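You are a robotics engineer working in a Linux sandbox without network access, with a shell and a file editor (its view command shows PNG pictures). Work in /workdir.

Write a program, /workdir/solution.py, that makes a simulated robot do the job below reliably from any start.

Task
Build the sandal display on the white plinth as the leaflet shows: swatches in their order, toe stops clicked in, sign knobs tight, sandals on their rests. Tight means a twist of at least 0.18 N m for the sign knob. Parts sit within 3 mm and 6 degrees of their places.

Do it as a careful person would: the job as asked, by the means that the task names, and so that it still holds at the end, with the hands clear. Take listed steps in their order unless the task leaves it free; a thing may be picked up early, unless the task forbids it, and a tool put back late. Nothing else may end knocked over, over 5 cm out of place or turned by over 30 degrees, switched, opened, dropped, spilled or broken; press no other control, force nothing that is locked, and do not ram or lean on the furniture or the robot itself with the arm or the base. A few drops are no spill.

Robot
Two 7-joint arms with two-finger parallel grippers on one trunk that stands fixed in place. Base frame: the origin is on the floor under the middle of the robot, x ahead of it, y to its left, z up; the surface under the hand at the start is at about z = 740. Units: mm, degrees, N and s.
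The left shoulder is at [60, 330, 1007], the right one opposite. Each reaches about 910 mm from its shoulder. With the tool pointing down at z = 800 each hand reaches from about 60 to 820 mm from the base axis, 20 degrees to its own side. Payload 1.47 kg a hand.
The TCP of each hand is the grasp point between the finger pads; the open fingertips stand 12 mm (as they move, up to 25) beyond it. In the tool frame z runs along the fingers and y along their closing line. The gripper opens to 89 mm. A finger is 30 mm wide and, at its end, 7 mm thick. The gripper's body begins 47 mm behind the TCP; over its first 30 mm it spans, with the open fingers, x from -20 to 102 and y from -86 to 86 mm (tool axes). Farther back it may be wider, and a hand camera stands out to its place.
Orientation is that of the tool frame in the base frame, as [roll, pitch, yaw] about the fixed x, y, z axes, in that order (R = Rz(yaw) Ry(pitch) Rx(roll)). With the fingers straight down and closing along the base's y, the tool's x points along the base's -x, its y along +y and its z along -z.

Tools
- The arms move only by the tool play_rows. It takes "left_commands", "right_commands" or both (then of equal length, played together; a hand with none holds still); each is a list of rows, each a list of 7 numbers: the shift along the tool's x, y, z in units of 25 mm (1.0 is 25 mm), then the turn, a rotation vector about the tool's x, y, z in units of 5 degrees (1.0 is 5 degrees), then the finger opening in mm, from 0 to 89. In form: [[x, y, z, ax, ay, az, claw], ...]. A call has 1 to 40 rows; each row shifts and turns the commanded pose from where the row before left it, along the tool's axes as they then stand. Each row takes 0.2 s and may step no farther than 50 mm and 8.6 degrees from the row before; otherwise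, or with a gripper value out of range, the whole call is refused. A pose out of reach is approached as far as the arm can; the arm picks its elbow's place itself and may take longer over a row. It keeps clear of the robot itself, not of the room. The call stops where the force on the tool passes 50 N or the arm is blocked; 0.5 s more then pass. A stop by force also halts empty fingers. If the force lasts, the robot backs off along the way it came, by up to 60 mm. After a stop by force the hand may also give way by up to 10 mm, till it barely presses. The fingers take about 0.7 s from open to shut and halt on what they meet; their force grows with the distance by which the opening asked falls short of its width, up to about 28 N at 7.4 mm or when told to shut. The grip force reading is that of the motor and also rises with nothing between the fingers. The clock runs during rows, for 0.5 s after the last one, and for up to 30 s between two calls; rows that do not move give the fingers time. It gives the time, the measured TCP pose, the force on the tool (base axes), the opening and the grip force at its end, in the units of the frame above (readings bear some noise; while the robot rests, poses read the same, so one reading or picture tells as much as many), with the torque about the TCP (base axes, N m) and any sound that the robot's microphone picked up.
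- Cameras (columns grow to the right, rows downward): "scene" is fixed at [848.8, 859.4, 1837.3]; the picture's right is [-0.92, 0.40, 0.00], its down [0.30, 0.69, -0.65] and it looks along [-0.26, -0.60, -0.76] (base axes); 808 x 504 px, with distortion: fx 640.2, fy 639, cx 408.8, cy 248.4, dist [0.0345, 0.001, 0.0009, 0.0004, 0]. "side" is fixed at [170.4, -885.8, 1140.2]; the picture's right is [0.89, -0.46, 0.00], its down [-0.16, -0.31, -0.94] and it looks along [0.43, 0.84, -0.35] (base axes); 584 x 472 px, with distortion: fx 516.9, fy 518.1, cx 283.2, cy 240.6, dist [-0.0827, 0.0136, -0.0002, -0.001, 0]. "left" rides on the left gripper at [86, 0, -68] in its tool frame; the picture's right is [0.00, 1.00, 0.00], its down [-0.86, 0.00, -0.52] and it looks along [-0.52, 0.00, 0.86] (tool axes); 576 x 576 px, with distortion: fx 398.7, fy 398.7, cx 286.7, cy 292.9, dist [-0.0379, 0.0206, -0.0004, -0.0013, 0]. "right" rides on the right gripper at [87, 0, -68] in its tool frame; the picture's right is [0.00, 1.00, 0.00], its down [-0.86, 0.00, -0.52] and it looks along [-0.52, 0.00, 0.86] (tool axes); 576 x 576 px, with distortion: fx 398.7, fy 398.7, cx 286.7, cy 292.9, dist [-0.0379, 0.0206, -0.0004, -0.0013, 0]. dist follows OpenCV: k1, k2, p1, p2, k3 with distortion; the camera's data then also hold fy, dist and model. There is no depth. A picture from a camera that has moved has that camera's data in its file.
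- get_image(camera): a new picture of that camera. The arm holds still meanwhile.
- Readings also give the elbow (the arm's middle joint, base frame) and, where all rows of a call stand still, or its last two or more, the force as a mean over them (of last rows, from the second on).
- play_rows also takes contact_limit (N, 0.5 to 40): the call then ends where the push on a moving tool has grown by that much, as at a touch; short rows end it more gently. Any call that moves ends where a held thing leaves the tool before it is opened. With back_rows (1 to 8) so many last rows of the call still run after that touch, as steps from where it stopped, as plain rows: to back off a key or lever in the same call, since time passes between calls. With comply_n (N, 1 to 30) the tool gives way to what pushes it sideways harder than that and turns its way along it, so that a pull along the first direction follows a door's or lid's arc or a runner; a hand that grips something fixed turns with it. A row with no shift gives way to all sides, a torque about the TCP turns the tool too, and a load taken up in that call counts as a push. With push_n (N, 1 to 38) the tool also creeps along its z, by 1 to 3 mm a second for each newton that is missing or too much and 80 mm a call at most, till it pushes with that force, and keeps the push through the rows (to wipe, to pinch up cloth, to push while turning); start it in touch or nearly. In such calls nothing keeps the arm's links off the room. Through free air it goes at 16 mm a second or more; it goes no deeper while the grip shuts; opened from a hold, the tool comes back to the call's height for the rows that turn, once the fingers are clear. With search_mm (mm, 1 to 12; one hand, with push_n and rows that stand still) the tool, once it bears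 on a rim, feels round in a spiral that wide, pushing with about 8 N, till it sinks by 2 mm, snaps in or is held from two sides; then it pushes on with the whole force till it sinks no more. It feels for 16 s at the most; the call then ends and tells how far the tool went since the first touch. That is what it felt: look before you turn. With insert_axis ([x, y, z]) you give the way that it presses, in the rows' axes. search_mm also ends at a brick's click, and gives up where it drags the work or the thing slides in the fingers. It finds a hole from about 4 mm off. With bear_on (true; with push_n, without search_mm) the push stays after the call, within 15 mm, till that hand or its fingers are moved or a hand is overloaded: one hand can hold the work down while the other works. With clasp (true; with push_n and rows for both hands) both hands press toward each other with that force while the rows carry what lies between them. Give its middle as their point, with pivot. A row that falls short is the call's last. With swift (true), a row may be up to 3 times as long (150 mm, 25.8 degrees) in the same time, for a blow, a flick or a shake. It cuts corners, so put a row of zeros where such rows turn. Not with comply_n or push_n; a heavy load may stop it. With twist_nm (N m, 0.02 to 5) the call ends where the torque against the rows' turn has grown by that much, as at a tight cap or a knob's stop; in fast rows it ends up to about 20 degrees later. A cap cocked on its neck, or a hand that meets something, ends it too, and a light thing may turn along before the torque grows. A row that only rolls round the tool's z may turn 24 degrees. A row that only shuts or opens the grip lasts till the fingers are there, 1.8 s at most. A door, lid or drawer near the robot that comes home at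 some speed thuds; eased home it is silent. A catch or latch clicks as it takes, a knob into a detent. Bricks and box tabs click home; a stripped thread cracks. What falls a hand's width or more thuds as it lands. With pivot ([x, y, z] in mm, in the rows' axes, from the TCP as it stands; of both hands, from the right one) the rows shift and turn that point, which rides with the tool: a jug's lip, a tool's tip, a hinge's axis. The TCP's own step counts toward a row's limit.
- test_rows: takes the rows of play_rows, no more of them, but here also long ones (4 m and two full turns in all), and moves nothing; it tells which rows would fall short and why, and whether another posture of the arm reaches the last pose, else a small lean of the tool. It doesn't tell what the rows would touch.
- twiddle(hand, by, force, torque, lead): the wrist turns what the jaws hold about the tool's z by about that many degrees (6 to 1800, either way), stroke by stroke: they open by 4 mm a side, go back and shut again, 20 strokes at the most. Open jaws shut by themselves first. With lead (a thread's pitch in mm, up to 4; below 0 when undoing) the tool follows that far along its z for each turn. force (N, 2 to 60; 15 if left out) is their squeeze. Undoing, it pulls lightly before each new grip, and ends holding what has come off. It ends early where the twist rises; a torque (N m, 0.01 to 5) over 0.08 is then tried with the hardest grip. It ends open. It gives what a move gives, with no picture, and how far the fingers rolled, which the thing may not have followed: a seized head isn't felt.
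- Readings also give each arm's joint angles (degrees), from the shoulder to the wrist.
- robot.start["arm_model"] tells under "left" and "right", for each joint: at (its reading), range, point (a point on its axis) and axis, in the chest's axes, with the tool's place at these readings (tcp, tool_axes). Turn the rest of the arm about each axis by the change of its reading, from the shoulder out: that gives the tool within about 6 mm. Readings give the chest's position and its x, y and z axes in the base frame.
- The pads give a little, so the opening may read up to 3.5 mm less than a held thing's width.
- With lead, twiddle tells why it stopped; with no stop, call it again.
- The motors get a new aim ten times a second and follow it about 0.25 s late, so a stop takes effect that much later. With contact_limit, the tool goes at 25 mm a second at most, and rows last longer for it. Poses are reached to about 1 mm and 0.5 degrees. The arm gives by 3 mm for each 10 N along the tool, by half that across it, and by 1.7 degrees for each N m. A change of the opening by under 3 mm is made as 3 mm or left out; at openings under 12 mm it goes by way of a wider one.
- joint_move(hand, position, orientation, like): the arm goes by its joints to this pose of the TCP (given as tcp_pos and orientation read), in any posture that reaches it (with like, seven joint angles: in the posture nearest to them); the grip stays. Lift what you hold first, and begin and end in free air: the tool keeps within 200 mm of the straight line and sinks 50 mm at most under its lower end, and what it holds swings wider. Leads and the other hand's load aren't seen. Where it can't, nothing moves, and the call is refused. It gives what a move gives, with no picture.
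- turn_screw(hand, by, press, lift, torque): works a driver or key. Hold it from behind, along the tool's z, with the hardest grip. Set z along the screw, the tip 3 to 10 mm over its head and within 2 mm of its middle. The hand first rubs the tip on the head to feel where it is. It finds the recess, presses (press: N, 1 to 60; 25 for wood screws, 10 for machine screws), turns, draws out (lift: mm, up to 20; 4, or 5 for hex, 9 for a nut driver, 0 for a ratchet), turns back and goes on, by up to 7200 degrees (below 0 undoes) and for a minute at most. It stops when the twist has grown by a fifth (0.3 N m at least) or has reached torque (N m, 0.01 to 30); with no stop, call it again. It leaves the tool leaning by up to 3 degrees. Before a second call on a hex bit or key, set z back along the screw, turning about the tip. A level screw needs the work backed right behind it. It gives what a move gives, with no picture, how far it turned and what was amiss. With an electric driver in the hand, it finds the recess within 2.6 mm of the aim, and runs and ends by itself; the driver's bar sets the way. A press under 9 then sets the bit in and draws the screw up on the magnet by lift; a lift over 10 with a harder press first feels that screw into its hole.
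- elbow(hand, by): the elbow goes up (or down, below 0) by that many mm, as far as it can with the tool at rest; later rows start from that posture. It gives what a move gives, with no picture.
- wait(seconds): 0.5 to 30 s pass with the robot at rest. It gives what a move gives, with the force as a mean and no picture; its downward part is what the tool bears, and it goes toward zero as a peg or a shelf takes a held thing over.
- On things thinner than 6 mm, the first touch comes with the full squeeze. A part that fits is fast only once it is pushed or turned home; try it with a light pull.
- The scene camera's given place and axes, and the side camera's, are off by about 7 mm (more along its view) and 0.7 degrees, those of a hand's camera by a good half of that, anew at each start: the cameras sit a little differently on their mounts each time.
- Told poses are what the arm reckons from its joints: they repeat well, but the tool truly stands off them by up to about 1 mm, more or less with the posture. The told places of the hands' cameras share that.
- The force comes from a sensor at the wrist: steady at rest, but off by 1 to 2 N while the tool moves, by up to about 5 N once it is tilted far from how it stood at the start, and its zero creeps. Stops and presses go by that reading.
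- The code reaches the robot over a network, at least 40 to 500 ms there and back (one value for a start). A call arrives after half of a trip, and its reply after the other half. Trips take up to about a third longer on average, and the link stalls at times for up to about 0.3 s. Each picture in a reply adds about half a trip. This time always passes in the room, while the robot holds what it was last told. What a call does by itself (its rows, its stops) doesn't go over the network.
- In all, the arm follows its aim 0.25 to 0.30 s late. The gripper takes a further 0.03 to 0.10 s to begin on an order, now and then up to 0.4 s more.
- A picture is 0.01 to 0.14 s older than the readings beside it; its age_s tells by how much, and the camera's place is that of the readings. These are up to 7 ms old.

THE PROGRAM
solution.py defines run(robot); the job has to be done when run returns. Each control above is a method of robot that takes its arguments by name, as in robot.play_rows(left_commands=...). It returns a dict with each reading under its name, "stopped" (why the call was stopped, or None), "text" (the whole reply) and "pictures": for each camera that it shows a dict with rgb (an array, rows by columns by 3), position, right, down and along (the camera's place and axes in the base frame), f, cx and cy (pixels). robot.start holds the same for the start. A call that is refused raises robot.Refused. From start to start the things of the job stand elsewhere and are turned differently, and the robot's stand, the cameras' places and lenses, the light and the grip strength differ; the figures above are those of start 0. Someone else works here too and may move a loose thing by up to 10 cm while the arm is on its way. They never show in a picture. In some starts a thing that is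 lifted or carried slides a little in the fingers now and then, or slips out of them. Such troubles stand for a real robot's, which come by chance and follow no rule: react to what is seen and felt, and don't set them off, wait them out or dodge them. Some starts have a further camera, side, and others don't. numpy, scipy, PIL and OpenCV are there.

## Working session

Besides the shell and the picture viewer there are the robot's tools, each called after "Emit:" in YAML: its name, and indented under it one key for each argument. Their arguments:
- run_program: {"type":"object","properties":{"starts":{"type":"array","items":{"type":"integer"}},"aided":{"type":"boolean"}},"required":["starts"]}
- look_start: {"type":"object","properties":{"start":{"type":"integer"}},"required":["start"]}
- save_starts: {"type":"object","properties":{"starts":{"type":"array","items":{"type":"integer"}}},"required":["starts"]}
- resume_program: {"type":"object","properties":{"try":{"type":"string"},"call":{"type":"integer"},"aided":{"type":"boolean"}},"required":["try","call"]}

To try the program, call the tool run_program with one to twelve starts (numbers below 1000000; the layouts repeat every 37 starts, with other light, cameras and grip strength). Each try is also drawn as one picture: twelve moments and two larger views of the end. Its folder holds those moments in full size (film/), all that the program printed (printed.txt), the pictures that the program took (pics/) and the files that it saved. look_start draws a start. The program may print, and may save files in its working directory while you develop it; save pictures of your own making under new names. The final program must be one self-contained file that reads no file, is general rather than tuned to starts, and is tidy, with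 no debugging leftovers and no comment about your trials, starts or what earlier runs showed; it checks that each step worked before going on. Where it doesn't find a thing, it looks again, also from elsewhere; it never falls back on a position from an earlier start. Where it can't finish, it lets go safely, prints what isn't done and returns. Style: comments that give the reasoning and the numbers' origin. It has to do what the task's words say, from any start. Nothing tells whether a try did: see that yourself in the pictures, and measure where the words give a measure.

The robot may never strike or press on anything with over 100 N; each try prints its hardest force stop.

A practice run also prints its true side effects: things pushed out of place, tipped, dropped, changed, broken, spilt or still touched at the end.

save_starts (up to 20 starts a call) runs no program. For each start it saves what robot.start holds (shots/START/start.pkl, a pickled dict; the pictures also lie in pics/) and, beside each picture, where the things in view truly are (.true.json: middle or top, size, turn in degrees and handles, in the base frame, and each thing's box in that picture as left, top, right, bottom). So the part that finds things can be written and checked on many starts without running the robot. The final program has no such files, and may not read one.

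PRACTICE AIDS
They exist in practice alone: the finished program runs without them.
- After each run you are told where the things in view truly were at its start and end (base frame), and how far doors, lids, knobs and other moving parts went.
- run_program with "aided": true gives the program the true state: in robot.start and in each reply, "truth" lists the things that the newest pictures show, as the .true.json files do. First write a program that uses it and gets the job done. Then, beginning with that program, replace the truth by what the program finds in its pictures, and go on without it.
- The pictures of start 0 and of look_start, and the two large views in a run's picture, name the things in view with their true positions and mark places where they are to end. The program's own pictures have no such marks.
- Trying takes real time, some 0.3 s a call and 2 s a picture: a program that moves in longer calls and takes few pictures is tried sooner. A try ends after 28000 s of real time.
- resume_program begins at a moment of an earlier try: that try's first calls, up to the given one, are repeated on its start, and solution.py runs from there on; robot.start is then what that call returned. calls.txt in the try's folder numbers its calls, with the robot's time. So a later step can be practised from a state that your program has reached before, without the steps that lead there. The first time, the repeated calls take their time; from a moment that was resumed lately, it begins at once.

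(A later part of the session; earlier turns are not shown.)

```bash
cd /workdir && cat src/e_*.py
```

```text
# ----------------------------------------------------------------------------------------------
# Moving. Ways are planned round the known things and put to test_rows before they are played.
# ----------------------------------------------------------------------------------------------

ROW_MM, ROW_DEGREES = 48.0, 8.3        # just under the 50 mm and 8.6 degrees that a row may take
WIDE_OPEN = 89.0


class Trouble(Exception):
    """A step did not go as planned; the caller may look again and retry."""


class Lost(Trouble):
    """A part was not found anywhere on the table."""


class Stance:
    """A tool pose as position, tilt and a heading that is not wrapped, so that it tells the way round."""

    def __init__(self, p, heading, tilt):
        self.p, self.heading, self.tilt = np.asarray(p, float), heading, tilt

    @staticmethod
    def near(T, heading):
        own, tilt = heading_and_tilt(T)
        return Stance(T[:3, 3], heading + wrap(own - heading), tilt)

    def at(self, p):
        return Stance(p, self.heading, self.tilt)

    def vector(self):
        """A degree counts as 3 mm: what it moves the hand's body, which lies some 170 mm behind the TCP."""
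        return np.r_[self.p, 3 * self.heading, 3 * self.tilt[:2]]

    @staticmethod
    def of(vector):
        return Stance(vector[:3], vector[3] / 3, np.r_[vector[4:] / 3, 0])

    def turn_to(self, other):
        """The most that the tool turns on the way; the two motions add up the more, the more it is tilted."""
        about, over = abs(other.heading - self.heading), np.linalg.norm(other.tilt - self.tilt)
        lean = np.radians(min(90, max(np.linalg.norm(self.tilt), np.linalg.norm(other.tilt))))
        return np.sqrt(about ** 2 + over ** 2 + 2 * about * over * np.sin(lean))

    def seconds_to(self, other):
        return 0.2 * max(np.linalg.norm(other.p - self.p) / ROW_MM, self.turn_to(other) / ROW_DEGREES)

    def poses_to(self, other, mm, degrees):
        """The poses on the straight way there, at most so far apart, without this one."""
        count = int(np.ceil(max(np.linalg.norm(other.p - self.p) / mm, self.turn_to(other) / degrees, 1)))
        t = np.arange(1, count + 1)[:, None] / count
        headings = self.heading + t[:, 0] * (other.heading - self.heading)
        return pose(self.p + t * (other.p - self.p), spin(self.tilt + t * (other.tilt - self.tilt)) @ tool_axes(headings))


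def rows_through(start, poses, opening):
    steps = inverse(np.concatenate([[start], poses[:-1]])) @ poses
    return np.c_[steps[:, :3, 3] / 25, spin_of(steps[:, :3, :3]) / 5, np.full(len(steps), opening)].tolist()


class Link:
    """The calls to the robot, and its latest readings."""

    def __init__(self, robot):
        self.robot, self.reading, self.snaps = robot, dict(robot.start), 0

    def call(self, name, **arguments):
        try:
            reply = getattr(self.robot, name)(**arguments)
        except self.robot.Refused as refusal:
            raise Trouble(f'{name} was refused: {refusal}') from None
        self.reading.update(reply)
        self.snaps += 'heard: snap' in reply['text']
        trace(name, arguments, reply)  #DEV
        return reply


class Arm:
    def __init__(self, link, name, surroundings):
        self.link, self.name, self.side = link, name, 1 if name == 'left' else -1
        self.surroundings, start = surroundings, link.robot.start
        model = start['arm_model'][name]
        self.chain = Chain(model, pose(start['chest position'], np.transpose(start['chest axes'])))
        self.shoulder = self.chain.points[0]
        self.roll_sign = -np.sign(np.dot(model['axis'][6], model['tool_axes'][2]))
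        self.seat = Seat()
        self.opening = WIDE_OPEN
        self.part, self.held = None, None      # what it holds, and that part's pose in the tool frame
        self.span = 0.0                        # how wide that part is
        self.seats, self.fallback = [], None   # where it may slide to if it slips, and where it goes after trouble

    def read(self, what):
        return np.array(self.link.reading[f'{self.name}_{what}'], float)

    def told(self):
        return pose(self.read('tcp_pos'), Rotation.from_euler('xyz', self.read('orientation'), degrees=True).as_matrix())

    def tool(self):
        return shifted(self.told(), self.seat.offset)

    def width(self):
        return float(self.read('gripper_width'))

    def holds(self):
        """The opening reads up to 3.5 mm less than the width of a held thing."""
        return max(self.span - 4.0, 0.6) < self.width() < self.span + 2.0

    def bearing(self, p):
        return np.degrees(np.arctan2(p[..., 1] - self.shoulder[1], p[..., 0] - self.shoulder[0]))

    def stance(self):
        """The last joint tells which way round the hand has come to its heading."""
        T = self.tool()
        return Stance.near(T, self.bearing(T[:3, 3]) + self.roll_sign * self.read('joint angles')[6])

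    def stances(self, T):
        """The ways round to a pose: one, or two where the last joint comes near its ends."""
        roll, bearing = Posture(self.shoulder, T[None]).roll[0], self.bearing(T[:3, 3])
        rolls = [roll] + ([roll - 360 * np.sign(roll)] if abs(roll) > 165 else [])
        return [Stance.near(T, bearing + r) for r in rolls]

    def body(self, tool, hand, elbow=None):
        """The whole arm at a pose, with room to spare, for the other arm to keep clear of."""
        posture = Posture(self.shoulder, tool[None])
        elbow = posture.elbow if elbow is None else elbow[None]
        return np.vstack([moved(hand, tool), limb_boxes(self.shoulder[None], elbow, (70, 70)),
                          limb_boxes(elbow, posture.wrist, (78, 70))])

    def own_boxes(self):
        return self.body(self.tool(), hand_boxes(self.width()), self.read('elbow'))

    def hand(self):
        """The boxes of the hand as it is, with what it holds."""
        load = [moved(self.part.shape.boxes, self.held)] if self.part else []
        return np.vstack([hand_boxes(self.width())] + load)

    def room(self, poses, hand, obstacles):
        """Clearance and strain of the arm with these hand boxes at each of the poses."""
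        posture = Posture(self.shoulder, poses)
        boxes = np.concatenate([moved(hand, poses), posture.boxes()[:, None]], axis=1)
        return clearance(boxes, obstacles), posture.strain()

    def route(self, start, goal, leaving, arriving, obstacles):
        """The lowest free way: out of the one place, across, and into the other. None if there is none.

        leaving and arriving are the hand's boxes; the fingers may move after the way's first leg.
        Low ways keep a drop harmless. Across, 12 mm of room allow for corners that the arm cuts."""
        def free(a, b, need=12.0, hand=arriving):
            gaps, strain = self.room(a.poses_to(b, 15, 5), hand, obstacles)
            return gaps.min() >= need and np.isfinite(strain).all()

        def exits(end, height, hand):
            rise = height - end.p[2]
            if rise < 1:
                return [end]
            here = end.poses_to(end, 1, 1)
            need = min(4.0, self.room(here, hand, obstacles)[0][0] - 0.5)
            inward = unit((self.shoulder - end.p) * (1, 1, 0))
            ways = [Z, here[0, :3, 2] / min(here[0, 2, 2], -0.4), Z + 0.6 * inward, Z + 1.5 * inward]
            tops = (end.at(end.p + rise * way) for way in ways)
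            return [top for top in tops if free(end, top, need, hand)][:2]

        if self.room(start.poses_to(start, 1, 1), arriving, obstacles)[0][0] > 4 and free(start, goal):
            return [start, start, goal]
        base = max(start.p[2], goal.p[2])
        for height in base + np.array([0, 20, 45, 75, 110, 150, 200, 260, 320]):
            entries = exits(goal, height, arriving)
            for a in exits(start, height, leaving) if entries else ():
                if self.room(a.poses_to(a, 1, 1), arriving, obstacles)[0][0] < 4:
                    continue
                for b in entries:
                    if free(a, b):
                        return [start, a, b, goal]
                    middle = (a.p + b.p) / 2
                    middle[:2] = self.shoulder[:2] + 420 * unit((middle - self.shoulder)[:2])
                    via = Stance(middle, (a.heading + b.heading) / 2, (a.tilt + b.tilt) / 2)
                    if free(a, via) and free(via, b):
                        return [start, a, via, b, goal]
        return None

    def detour(self, start, goal, leaving, arriving, obstacles, tries):
        """A way where the plain ones are blocked: two random trees grow from its ends till they meet."""
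        ends = np.array([start.vector(), goal.vector()])
        tight, strain = np.stack([self.room(end.poses_to(end, 1, 1), hand, obstacles)
                                  for end, hand in ((start, leaving), (goal, arriving))], axis=1)
        if np.isinf(strain[1]):
            return None

        def advance(a, b):
            """The last free point on the straight way from a to b. The room asked for grows away from the ends."""
            poses = Stance.of(a).poses_to(Stance.of(b), 10, 3.5)
            points = np.linspace(a, b, len(poses) + 1)
            need = np.minimum(9, tight - 0.7 + 0.1 * np.linalg.norm(points[1:] - ends[:, None], axis=2)).min(0)
            gaps, strain = self.room(poses, leaving if (a == ends[0]).all() else arriving, obstacles)
            return points[np.cumprod((gaps >= need) & np.isfinite(strain)).sum()]

        def grow(tree, toward):
            """A tree is a list of ways from its root; this adds one and returns it."""
            way = tree[np.linalg.norm([way[-1] - toward for way in tree], axis=1).argmin()]
            point = advance(way[-1], toward)
            if (point != way[-1]).any() and (way is not trees[0][0] or fingers_fit(point)):
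                tree.append(way + [point])
                return tree[-1]
            return way

        def fingers_fit(point):
            return self.room(Stance.of(point).poses_to(Stance.of(point), 1, 1), arriving, obstacles)[0][0] > 4

        trees, dice = [[[end]] for end in ends], np.random.default_rng(tries)
        for k in range(tries):
            own, other = trees[k % 2], trees[1 - k % 2]
            near = own[dice.integers(len(own))][-1] if dice.random() < 0.7 else dice.dirichlet((1, 1)) @ ends
            first = grow(own, near + dice.normal((0, 0, 30, 0, 0, 0), (70, 70, 50, 60, 35, 35)) * dice.uniform(0.4, 1.6))
            second = grow(other, first[-1])
            if (first[-1] == second[-1]).all():
                points = (first + second[-2::-1])[::1 if k % 2 == 0 else -1]
                way = points[:2]
                while way[-1] is not points[-1]:               # leave out every corner that can be cut
                    at = next(i for i, point in enumerate(points) if point is way[-1])
                    way.append(next((point for point in points[:at + 1:-1] if (advance(way[-1], point) == point).all()),
                                    points[at + 1]))
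                return [Stance.of(point) for point in way]
        return None

    def reaches(self, way):
        """Whether the arm can follow these stances, the first of which is its present one."""
        for mm, degrees in ((150, 25), (300, 50)):
            poses = np.concatenate([a.poses_to(b, mm, degrees) for a, b in zip(way, way[1:]) if a is not b])
            if len(poses) <= 40:
                break
        try:
            reply = self.link.robot.test_rows(**{f'{self.name}_commands': rows_through(self.tool(), poses, self.opening)})
        except self.link.robot.Refused:
            return False
        return 'fall short' not in reply['text']

    def play(self, rows, **options):
        for at in range(0, len(rows), 40):
            reply = self.link.call('play_rows', **{f'{self.name}_commands': rows[at:at + 40]}, **options)
            if reply['stopped']:
                break
        return reply

    def play_clear(self, rows, **options):
        """Ways are planned for a raised elbow. Where it would have sunk so far that the forearm comes
        near something, stop and raise it; the forearm's box has some 8 mm to spare."""
        for room in (3, -8, -8, -8):
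            gaps = clearance(self.chain.forearms(self.read('joint angles'), rows)[:, None], self.surroundings())
            tight = np.nonzero(gaps[1:] < min(room, gaps[0] - 1))[0]
            if not len(tight):
                return self.play(rows, **options)
            log('  forearm', self.name, gaps.round().astype(int).tolist())  #DEV
            free, rows = rows[:max(tight[0] - 1, 0)], rows[max(tight[0] - 1, 0):]
            if free and self.play(free + [[0.0] * 6 + free[-1][6:]] * 2, **options)['stopped']:
                return self.link.reading
            self.raise_elbow(0)
        raise Trouble(f'the {self.name} forearm would meet something')

    def still(self, count=1):
        return [[0.0] * 6 + [float(self.opening)]] * count

    def follow(self, way, opening=None):
        """Play a way. Still rows at each corner let the arm, which lags by 0.3 s, catch up.

        The arm swings its elbow round as the hand turns, so long turns pause to raise it again."""
        rows, last, turn = [], self.tool(), 0.0
        for leg, (a, b) in enumerate(zip(way, way[1:])):
            if leg == 1 and opening not in (None, self.opening):
                self.opening = opening
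                rows += self.still()
            if a.seconds_to(b) < 1e-4:
                continue
            poses = a.poses_to(b, ROW_MM, ROW_DEGREES)
            for piece in np.array_split(poses, max(1, int(np.ceil(a.turn_to(b) / 130)))):
                rows += rows_through(last, piece, self.opening) + self.still(2)
                last, turn = piece[-1], turn + a.turn_to(b) * len(piece) / len(poses)
                if turn > 50:
                    self.play_to(rows, last)
                    self.raise_elbow()
                    rows, turn = [], 0.0
        if rows:
            self.play_to(rows, last)

    def play_to(self, rows, T):
        stopped = self.play_clear(rows)['stopped']
        if stopped or np.linalg.norm((self.tool() - T)[:3, 3]) > 15:
            raise Trouble(f"the {self.name} arm did not get there: {stopped or 'it fell short'}")

    def raise_elbow(self, slack=20):
        sunk = Posture(self.shoulder, self.tool()[None]).elbow[0, 2] - self.read('elbow')[2]
        if sunk > slack:
            self.link.call('elbow', hand=self.name, by=float(max(sunk, 5)))

    def straight_to(self, T, mm=ROW_MM, **options):
        """A short straight move from the measured pose."""
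        here = self.stance()
        poses = here.poses_to(Stance.near(T, here.heading), mm, ROW_DEGREES * min(1.0, mm / 15))
        return self.play_clear(rows_through(self.tool(), poses, self.opening) + self.still(), **options)

    def settle(self, T, within=0.4):
        """Take out what a move has missed; each landing scatters by some tenths of a millimetre."""
        for _ in range(3):
            miss = inverse(self.tool()) @ T
            if np.linalg.norm(miss[:3, 3]) < within and np.linalg.norm(spin_of(miss[:3, :3])) < within:
                return
            self.straight_to(T)

    def shift_rows(self, by, mm):
        count = max(1, int(np.ceil(np.linalg.norm(by) / mm)))
        return [[*(self.tool()[:3, :3].T @ by / count / 25).tolist(), 0.0, 0.0, 0.0, float(self.opening)]] * count

    def shift(self, by, mm=ROW_MM, **options):
        """Shift the commanded pose, in base axes."""
        return self.play(self.shift_rows(np.asarray(by, float), mm), **options)

    def press(self, direction, newtons, **options):
        return self.play(self.still(4), push_n=newtons, insert_axis=(self.tool()[:3, :3].T @ direction).tolist(), **options)

    def grip(self, opening):
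        self.opening = float(np.clip(opening, 0, WIDE_OPEN))
        return self.play(self.still(2))

    def view(self):
        reply = self.link.call('get_image', camera=self.name)
        return View(reply['pictures'][self.name], self.told(), self.width(), self.seat)
```

```bash
cd /workdir && cat src/f_*.py
```

```text
# ----------------------------------------------------------------------------------------------
# The parts: how each can lie, how it can be gripped, and how it is found.
# ----------------------------------------------------------------------------------------------


class Grip:
    """A tool pose in a part's frame, the width between the pads, and a cost in seconds.

    The hand may close in rolled a little to one side; the pads then tip the part square to them."""

    def __init__(self, tool, width, cost, roll=0.0):
        self.tool, self.width, self.cost = tool, width, cost
        self.closing_in = turned(tool, spin(X * roll), apply(tool, Z * (fingertip(width) - 5)))


def grips(width, patch, tips, angles, frame=np.eye(4), cost=0.0):
    """Grips that close along a frame's y on a patch, given by its half width along x and its range along z.

    tips are the x and the z that the middle of the fingertips' edge may have. At angle 0 the
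    fingers come down the frame's z. Only what lies 2 mm inside the pads' rim counts as held."""
    x, z = np.meshgrid(np.linspace(-patch[0], patch[0], 9), np.linspace(*patch[1], 25))
    points, out = np.c_[x.ravel(), np.zeros(x.size), z.ravel()], []
    for turn, x, z in itertools.product(angles, *tips):
        axes = tool_axes(0, turn)
        across, _, along = ((points - (x, 0, z)) @ axes).T
        share = np.mean((np.abs(across) < 13) & (along < -2) & (along > -36))
        if share > 0.15:
            tool = frame @ pose((x, 0, z) - fingertip(width) * axes[:, 2], axes)
            out.append(Grip(tool, width, cost + 0.08 * abs(turn) + 0.15 * abs(x) + 3 * max(0.45 / share - 1, 0) ** 2))
    return out


def both_ways(width, patch, tips, angles, frame, cost=0.0):
    """The same grips with the camera on either side."""
    return [grip for turn in (0, 180) for grip in grips(width, patch, tips, angles, frame @ pose(R=spin(Z * turn)), cost)]


def clear_grips(holds, shape):
    """Those of some equally wide grips to which the hand can come without running into the part itself."""
    tools, hand = np.array([grip.tool for grip in holds]), hand_boxes(holds[0].width + 6)
    gaps = np.min([clearance(moved(hand, backed(tools, mm)), shape.boxes) for mm in (0, 20)], axis=0)
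    return [grip for grip, gap in zip(holds, gaps) if gap > 0.5]


def flipped(shape, turn):
    """The motion that turns a part about the middle of its main box."""
    return turned(np.eye(4), spin(turn), shape.boxes[0, 0])


class Part:
    def __init__(self, name, shape, colour, holds, lies, turns=1, doubles=(), proof=0.38):
        """lies are the turns that lay it down from upright. It is alike in so many turns about
        its z (24 stands for a round part), and nearly alike when turned into one of its doubles.
        It counts as seen where the pictures bear out the share proof of its edges."""
        self.name, self.shape, self.colour, self.turns, self.proof = name, shape, colour, turns, proof
        self.grips = [grip for width in {grip.width for grip in holds}
                      for grip in clear_grips([grip for grip in holds if grip.width == width], shape)]
        self.lies = [spin(turn) for turn in lies]
        self.doubles = [flipped(shape, turn) for turn in doubles]
        self.stands = shape.size.max() < 60 and shape.size.min() > 19      # by itself, on a flat top
        self.straight = shape.boxes[0, 1].max() > 25                       # has long, straight edges
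        self.play = (1.5, 1.5, 0.1, 0.1, 0.1, 1)       # how far it may be shifted and turned in its seat
        self.pose = None
        self.sure = False                      # whether it has been seen there from close by
        self.lost_at = None                    # where to begin a search
        self.seats = []                        # poses that it may have slid back into when it fell

    def boxes(self):
        return moved(self.shape.boxes, self.pose)

    def middle(self):
        return apply(self.pose, self.shape.middle)

    def alike(self):
        return pose(R=spin(np.arange(self.turns)[:, None] * Z * 360 / self.turns))

    def miss(self, target):
        """How far it is from a pose: mm at its middle, and degrees."""
        off = np.linalg.norm(self.middle() - apply(target, self.shape.middle))
        if self.turns == 24:
            return off, angle(self.pose[:3, 2], target[:3, 2])
        return off, np.linalg.norm(spin_of((inverse(self.pose) @ target @ self.alike())[:, :3, :3]), axis=1).min()

    def tilt(self):
        return angle(self.pose[:3, 2], Z)

    def lose(self, at, seats=()):
        self.pose, self.sure, self.lost_at, self.seats = None, False, at, list(seats)

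    def evidence(self, T, views, obstacles):
        """Pixels of edge that speak for a pose, less those that are missing.

        Each view is fitted by itself, so that the cameras' own small errors do not count."""
        total = 0.0
        for view in views:
            own = fit(self.shape, T, [view], obstacles, (2, 2, 2, 4, 4, 4), (4, 3, 2, 2))[0]
            match = Match(self.shape, own, view, grown(obstacles, -0.8), 2)
            total += match.support(width=0.7) - 0.35 * match.length.sum()
            if self.name == 'sign':
                total += 500 * lettering(own, view, obstacles)
        return total


def lettering(T, view, obstacles):
    """Correlation of the sign's face with the ink of its words, which both faces bear alike."""
    ink = np.array(list('16545627844326645652002863237524736857620155563773353666459636664694496443795862'), float)
    face = np.sign(apply(inverse(T), view.eye)[0])
    y, z = np.meshgrid(np.linspace(-98.75, 98.75, len(ink)) * face, np.arange(20, 37, 2))
    points = apply(T, np.stack([np.full(y.shape, 7 * face), y, z], -1))
    shown = view.shows(points[4], obstacles)
    if shown.sum() < 40 or abs(unit(view.eye - points[4, 40]) @ T[:3, 0]) < 0.3:
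        return 0.0
    return np.corrcoef(view.sample(view.picture(), view.project(points))[..., 0].mean(0)[shown], ink[shown])[0, 1]


UP, OVER = (0, 0, 0), (0, 180, 0)
ACROSS = pose(R=spin(Z * 90))
SLANTS = (0, 10, -10, 20, -20, 30, -30, 38, -38, 45, -45, 55, -55)
ALL_ROUND = SLANTS + (180,) + tuple(sign * turn for turn in (5, 15, 70, 90, 102, 112, 125, 135, 145) for sign in (1, -1))
OFF_CENTRE = (0, 6, -6, 10.5, -10.5)


def rolled(width, patch, height):
    """Grips for a round part so close to a pole that the hand must lean past it sideways."""
    return [Grip(grip.tool, width, grip.cost + 10, roll) for roll in (10, -10)
            for grip in grips(width, patch, ((11.5, -11.5), (height,)), (0, 5, -5, 10, -10))]


def end_to_end(height):
    """Grips on the two ends of a round part that lies on its side; they serve to fetch it nearer."""
    return grips(height, (5, (-5, 5)), ((0, 8, -8), (-9, -5)), (0,), pose((0, 0, height / 2), spin(X * 90)), 6)


def swatch(colour):
    side = (0, (1.3, 19.5))
    holds = grips(26, side, (OFF_CENTRE, (6, 10, 12.7, 14.5)), ALL_ROUND) + rolled(26, side, 11) + end_to_end(24)
    return Part(f'{colour} swatch', swatch_shape(colour), colour, holds, [UP, (0, 27, 0), (0, 90, 0)], 24, [OVER])


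def holder():
    patch, tips = (12, (0, 26)), (OFF_CENTRE, (6, 10.5, 13, 17))
    holds = grips(24, patch, tips, ALL_ROUND, ACROSS) + grips(50, patch, tips, ALL_ROUND, cost=1.5)
    holds += [grip for turn in (0, 180) for grip in both_ways(
        26, (13, (-12, 12)), ((0,), (-8, -3)), SLANTS[:9], pose((0, 0, 13), spin(Z * turn) @ spin(Y * 90)) @ ACROSS, 6)]
    return Part('ticket holder', holder_shape(), 'black', holds, [UP, (0, 90, 0), (90, 0, 0)], 2,
                [(0, 90, 0), (0, 180, 0), (0, 270, 0)])


def ticket():
    holds = both_ways(2, (13, (28, 42)), ((0,), (26,)), SLANTS[:7], ACROSS)
    return Part('ticket', ticket_shape(), 'yellow', holds, [(0, 90, 0)])


def crosswise(width, heights):
    """Grips square to a bar, for when it lies; the fingertips stop 2.5 mm short of what it lies on."""
    tips = (width / 2 - 2.5, 2.5 - width / 2)
    return [grip for z in heights for grip in grips(width, (width / 2, (z - 10, z + 10)), (tips, (z,)), (90, -90, 78, -78, 102, -102))]


def post(name, height):
    holds = grips(16, (8, (height - 20, height)), ((0, 5, -5), (height - 20, height - 14)), SLANTS + (65, -65))
    return Part(name, post_shape(height), None, holds + crosswise(16, (10, height / 2, height - 10)), [(0, 90, 0)], 4, [OVER])


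def rest(name):
    """It is taken across its plate; on its side by the plate's faces, and on its back by the boss."""
    holds = [grip for x, cost in ((7, 0), (-20, 2), (30, 2), (-55, 8), (62, 8)) for grip in both_ways(
        54, (13, (-8, 0)), ((0,), (-11,)), SLANTS[:9], pose((x, 0, rest_top(x))), cost)]
    for x, roll in itertools.product((-80, -40, 40, 75), (90, -90)):
        frame = pose((x, 0, rest_top(x) - 4), spin(Y * -REST_SLOPE) @ spin(X * roll))
        holds += both_ways(8, (13, (10, 27)), ((0,), (6,)), SLANTS[:7], frame, 12)
    for frame in (pose(R=spin(OVER)), pose(R=spin(OVER)) @ ACROSS):
        holds += both_ways(31, (13, (-14, 0)), ((0,), (-12,)), SLANTS[:7], frame, 12)
    return Part(name, rest_shape(), 'brown', holds, [(0, -1, 0), (0, 20, 0), (90, 0, 0), (-90, 0, 0), (0, 189, 0)])


def stop(name):
    holds = grips(12.7, (0, (0, 19.5)), ((0, 3, -3, 6, -6), (7, 11, 13)), SLANTS + (65, -65)) + crosswise(12.7, (10,))
    return Part(name, stop_shape(), 'brass', holds, [(0, 90, 0)], 24, [OVER], proof=0.42)


def pole(name):
    holds = [grip for z, cost in ((110, 0), (85, 2), (60, 6)) for grip in grips(
        12, (6, (z, z + 20)), ((0, 3, -3, 6, -6), (z,)), SLANTS[5:] + (65, -65), cost=cost)]
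    return Part(name, pole_shape(), None, holds + crosswise(12, (15, 40, 70, 100, 124)), [(0, 90, 0)], 4, [OVER])


def sign():
    """It is taken by its faces, or by its long edges where it lies flat."""
    holds = []
    for y in (0, 25, -25, 50, -50, 75, -75):
        holds += grips(14, (13, (34, 56)), ((0,), (32, 38, 44)), SLANTS + (50, -50, 62, -62), pose((0, y, 0)) @ ACROSS,
                       (y / 30) ** 2)
        holds += both_ways(56, (13, (-7, 7)), ((0,), (-4, 0)), SLANTS[:9], pose((0, y, 28), spin(Y * 90)) @ ACROSS,
                           15 + (y / 30) ** 2)
    return Part('sign', sign_shape(), 'teal', holds, [UP, (0, 90, 0)], 2, [OVER])


def knob(name):
    rim = (0, (6, 20))
    holds = grips(27, rim, (OFF_CENTRE, (6.5, 10, 13)), ALL_ROUND) + rolled(27, rim, 9) + end_to_end(20)
    return Part(name, knob_shape(), 'black', holds, [UP, (0, 45, 0), (0, 90, 0), OVER], 24, proof=0.27)


def sandal(name, side):
    holds = both_ways(51, (13, (0, 14)), ((0,), (3, 7)), SLANTS[:9], sandal_waist(side))
    return Part(name, sandal_shape(side), 'tan', holds, [UP])


def guesses(part, views, kit, area, count, heights):
    """Resting poses, at these heights over the table, whose footprints cover the part's colour in the views."""
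    cell = 3.0
    x, y = np.meshgrid(np.arange(*area[0], cell), np.arange(*area[1], cell), indexing='ij')
    floor, found = floor_height(x, y), []
    compact = part.shape.size.max() < 60
    for lie, height in itertools.product(part.lies, heights):
        body = (corners(part.shape.boxes).reshape(-1, 3) - part.shape.middle) @ lie.T
        points = apply(kit, np.stack([x, y, floor + height - body[:, 2].min()], -1))
        votes, seen = np.zeros(x.shape, np.float32), np.full(x.shape, 0.3, np.float32)
        for view in views:
            shown = view.shows(points.reshape(-1, 3)).reshape(x.shape)
            votes += view.sample(view.colour(part.colour), view.project(points)) * shown
            seen += shown
        votes /= seen
        for yaw in range(0, 360 // part.turns if abs(lie[2, 2]) > 0.999 else 360, 45 if compact else 10):
            reach = int(np.linalg.norm(body[:, :2], axis=1).max() / cell) + 5
            outline = (body @ spin(Z * yaw).T)[:, 1::-1] / cell + reach
            inside = np.zeros((2 * reach + 1,) * 2, np.uint8)
            cv2.fillConvexPoly(inside, cv2.convexHull(outline.round().astype(np.int32)), 1)
            around = cv2.dilate(inside, np.ones((7, 7))) - inside
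            kernel = inside / inside.sum() - 0.6 * around / around.sum()
            score = cv2.filter2D(votes, -1, kernel, borderType=cv2.BORDER_CONSTANT)
            for _ in range(count):
                i, j = np.unravel_index(score.argmax(), score.shape)
                found.append((score[i, j], pose(points[i, j], kit[:3, :3] @ spin(Z * yaw) @ lie) @ pose(-part.shape.middle)))
                score[np.hypot(x - x[i, j], y - y[i, j]) < 28] = 0
    found.sort(key=lambda entry: -entry[0])
    return [T for score, T in found[:(250 if compact else 14) * count] if score > max(0.1, 0.35 * found[0][0])]


def straight_edges(views, colour, shortest, longest):
    """The two ends of each straight edge in space that at least three of the views agree on."""
    finder, rays, found = cv2.createLineSegmentDetector(), [], [np.zeros((0, 2, 3))]
    for view in views:
        images = [view.rgb[..., 0], view.rgb[..., 2]] + ([view.colour(colour) * 90] if colour else [])
        ends = [finder.detect(image.astype(np.uint8))[0] for image in images]
        ends = np.vstack([lines for lines in ends if lines is not None]).reshape(-1, 2, 2)
        ends = ends[(np.linalg.norm(ends[:, 0] - ends[:, 1], axis=1) > 18)
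                    & (view.sample(view.news, np.linspace(ends[:, 0], ends[:, 1], 9)).mean(0) > 0.5)]
        rays.append(view.rays(ends).reshape(-1, 2, 3))

    def overlap(ends, view, segments):
        """How much of each edge and each segment coincide along the segment, as the view has them."""
        toward = unit(ends - view.eye) - segments[:, None, 0]
        along = segments[:, 1] - segments[:, 0]
        low, high = np.moveaxis(np.sort((toward * along[:, None]).sum(-1) / (along ** 2).sum(1)[:, None], axis=-1), -1, 0)
        return (np.minimum(high, 1) - np.maximum(low, 0)) / (np.maximum(high, 1) - np.minimum(low, 0))

    planes = [unit(np.cross(ends[:, 0], ends[:, 1])) for ends in rays]
    for a, b in itertools.combinations(range(len(views)), 2):
        depth = ((views[b].eye - views[a].eye) @ planes[b].T)[:, None] / np.einsum('nek,mk->nme', rays[a], planes[b])
        ends = views[a].eye + depth[..., None] * rays[a][:, None]
        length = np.linalg.norm(ends[..., 0, :] - ends[..., 1, :], axis=-1)
        ends = ends[(length > shortest) & (length < longest) & (depth.min(-1) > 60) & (depth.max(-1) < 800)
                    & (np.abs(planes[a] @ planes[b].T) < 0.99) & (overlap(ends, views[b], rays[b]) > 0.45)]
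        agreed = np.zeros(len(ends), bool)
        for c in set(range(len(views))) - {a, b}:
            off = np.abs(unit(ends - views[c].eye) @ planes[c].T).max(1) * views[c].focal[0]
            agreed |= ((off < 6) & (overlap(ends[:, None], views[c], rays[c]) > 0.25)).any(1)
        found.append(ends[agreed])
    return np.vstack(found)


def poses_on_edges(part, views, kit, area):
    """Poses, however tilted, that lay a long edge of the part's main box on a straight edge in the views."""
    middle, half, *axes = part.shape.boxes[0]
    frame = pose(middle, np.roll(axes, 2 - half.argmax(), axis=0).T)           # its z runs along the long edges
    across, length = np.roll(half, 2 - half.argmax())[:2], 2 * half.max()
    edges = straight_edges(views, part.colour, 0.35 * length, 1.15 * length)
    x, y, z = apply(inverse(kit), edges.mean(1)).T
    edges = edges[(x > area[0][0]) & (x < area[0][1]) & (y > area[1][0]) & (y < area[1][1]) & (z < 200)]
    along = np.vstack([edges[:, 1] - edges[:, 0], edges[:, 0] - edges[:, 1]])
    level = unit(np.cross(Z, along) + 1e-6 * Y)
    lines = pose(np.tile(edges.mean(1), (2, 1)), np.stack([np.cross(level, unit(along)), level, unit(along)], -1))
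    spare = np.maximum(length - np.linalg.norm(along, axis=1), 0)[:, None] / 2 * Z
    return np.concatenate([lines @ pose(R=spin(Z * roll)) @ pose((*(across * corner), 0) + end * spare) @ inverse(frame)
                           for roll in range(0, 360 // part.turns, 30) for end in (1, -1)
                           for corner in itertools.product((1, -1), repeat=2)])


def poses_on_end(kit, area):
    """A bar that drops foot first may stay standing anywhere."""
    x, y, yaw = np.mgrid[area[0][0]:area[0][1]:4, area[1][0]:area[1][1]:4, 0:90:30].reshape(3, -1)
    return kit @ pose(np.c_[x, y, floor_height(x, y)], spin(yaw[:, None] * Z))


def likeliest(part, poses, views, obstacles):
    """Of many poses, a few distinct ones whose edges run most like the pictures' edges there."""
    shape, score = part.shape, np.zeros(len(poses))
    points, steps = (values[shape.sharp][::max(1, shape.sharp.sum() // 70)] for values in (shape.points, shape.steps))
    for view in views:
        blue = np.log(view.picture()[..., 2] + 20)
        gx, gy = cv2.Sobel(blue, -1, 1, 0), cv2.Sobel(blue, -1, 0, 1)
        # Directions at twice their angle, so that an edge counts alike whichever side is the brighter.
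        grain = np.dstack([gy * gy - gx * gx, -2 * gx * gy]) / (np.hypot(gx, gy) + 0.3)[..., None] ** 2
        grain = cv2.GaussianBlur(grain, (0, 0), 2) * (view.news * view.open)[..., None]
        grain[[0, -1]] = grain[:, [0, -1]] = 0
        for at in range(0, len(poses), 3000):
            some = poses[at:at + 3000]
            here, ahead, inner = (view.project(p @ np.swapaxes(some[:, :3, :3], 1, 2) + some[:, None, :3, 3])
                                  for p in (points, points + steps, 0.7 * points + 0.3 * shape.middle))
            u, v = np.moveaxis(unit(ahead - here), -1, 0)
            score[at:at + 3000] += (view.sample(grain, here) * np.dstack([u * u - v * v, 2 * u * v])).sum(2).mean(1)
            if part.colour:
                score[at:at + 3000] += 0.5 * view.sample(view.colour(part.colour), inner).mean(1)
    poses, kept = poses[np.argsort(-score)[:6000]], []
    poses = poses[clearance(moved(grown(shape.boxes, -4), poses), obstacles, 1) > 0]
    while len(poses) and len(kept) < 45:
        kept.append(poses[0])
        apart = (poses - poses[0])[:, :3] @ np.c_[shape.vertices, np.ones(len(shape.vertices))].T
        poses = poses[np.abs(apart).max((1, 2)) > 7]
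    return kept


def sightings(part, views, kit, obstacles, area, count, fallen=False):
    """Distinct places where the part may be, as (share of its edges found, pose), the best first.

    A fallen part may lean on anything, or sit in a seat again; that search needs discounted views."""
    def fitted(T, reaches):
        point = apply(T, part.shape.middle)
        near = sorted((view for view in views if view.shows(point[None])[0]),
                      key=lambda view: np.linalg.norm(view.eye - point))[:4]
        if not near:
            return 0.0, T
        scale = max(1.0, 350 / np.linalg.norm(near[0].eye - point))
        T, share, length = fit(part.shape, T, near, obstacles, ANY_POSE if fallen else (20, 20, 3, 12, 12, 20),
                               (scale * reaches[0],) + reaches)
        # Little of an outline proves little, and nothing stands in the table or hangs in the air.
        low = apply(inverse(kit) @ T, part.shape.vertices)
        over = (low[:, 2] - floor_height(low[:, 0], low[:, 1])).min()
        share *= min(1.0, length / 200) * ramp(over, -12, -3) * (1.0 if fallen else ramp(over, 45, 25))
        if fallen:
            share *= ramp(clearance(moved(part.shape.boxes, T)[None], obstacles)[0], 14, 6)
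            share *= ramp(np.mean([view.shows(apply(T, part.shape.points)).mean() for view in near]), 0.3, 0.7)
        return share, T

    def distinct(entries, each):
        kept = []
        for share, T in sorted(entries, key=lambda entry: -entry[0]):
            point = apply(T, part.shape.middle)
            if share > 0.15 and sum(np.linalg.norm(apply(other, part.shape.middle) - point) < 15 for _, other in kept) < each:
                kept.append((share, T))
        return kept

    poses = guesses(part, views, kit, area, count, (0, 18, 36) if fallen else (0,)) if part.colour else []
    if fallen:
        poses += part.seats
        if part.straight:
            poses += likeliest(part, poses_on_edges(part, views, kit, area), views, obstacles)
        if part.straight and not part.colour:
            poses += likeliest(part, poses_on_end(kit, area), views, obstacles)[:15]
    rough = distinct([fitted(T, (7, 3)) for T in poses], 4)
    return distinct([fitted(T, (3, 2, 2)) for _, T in rough[:6 * count]], 1)
```

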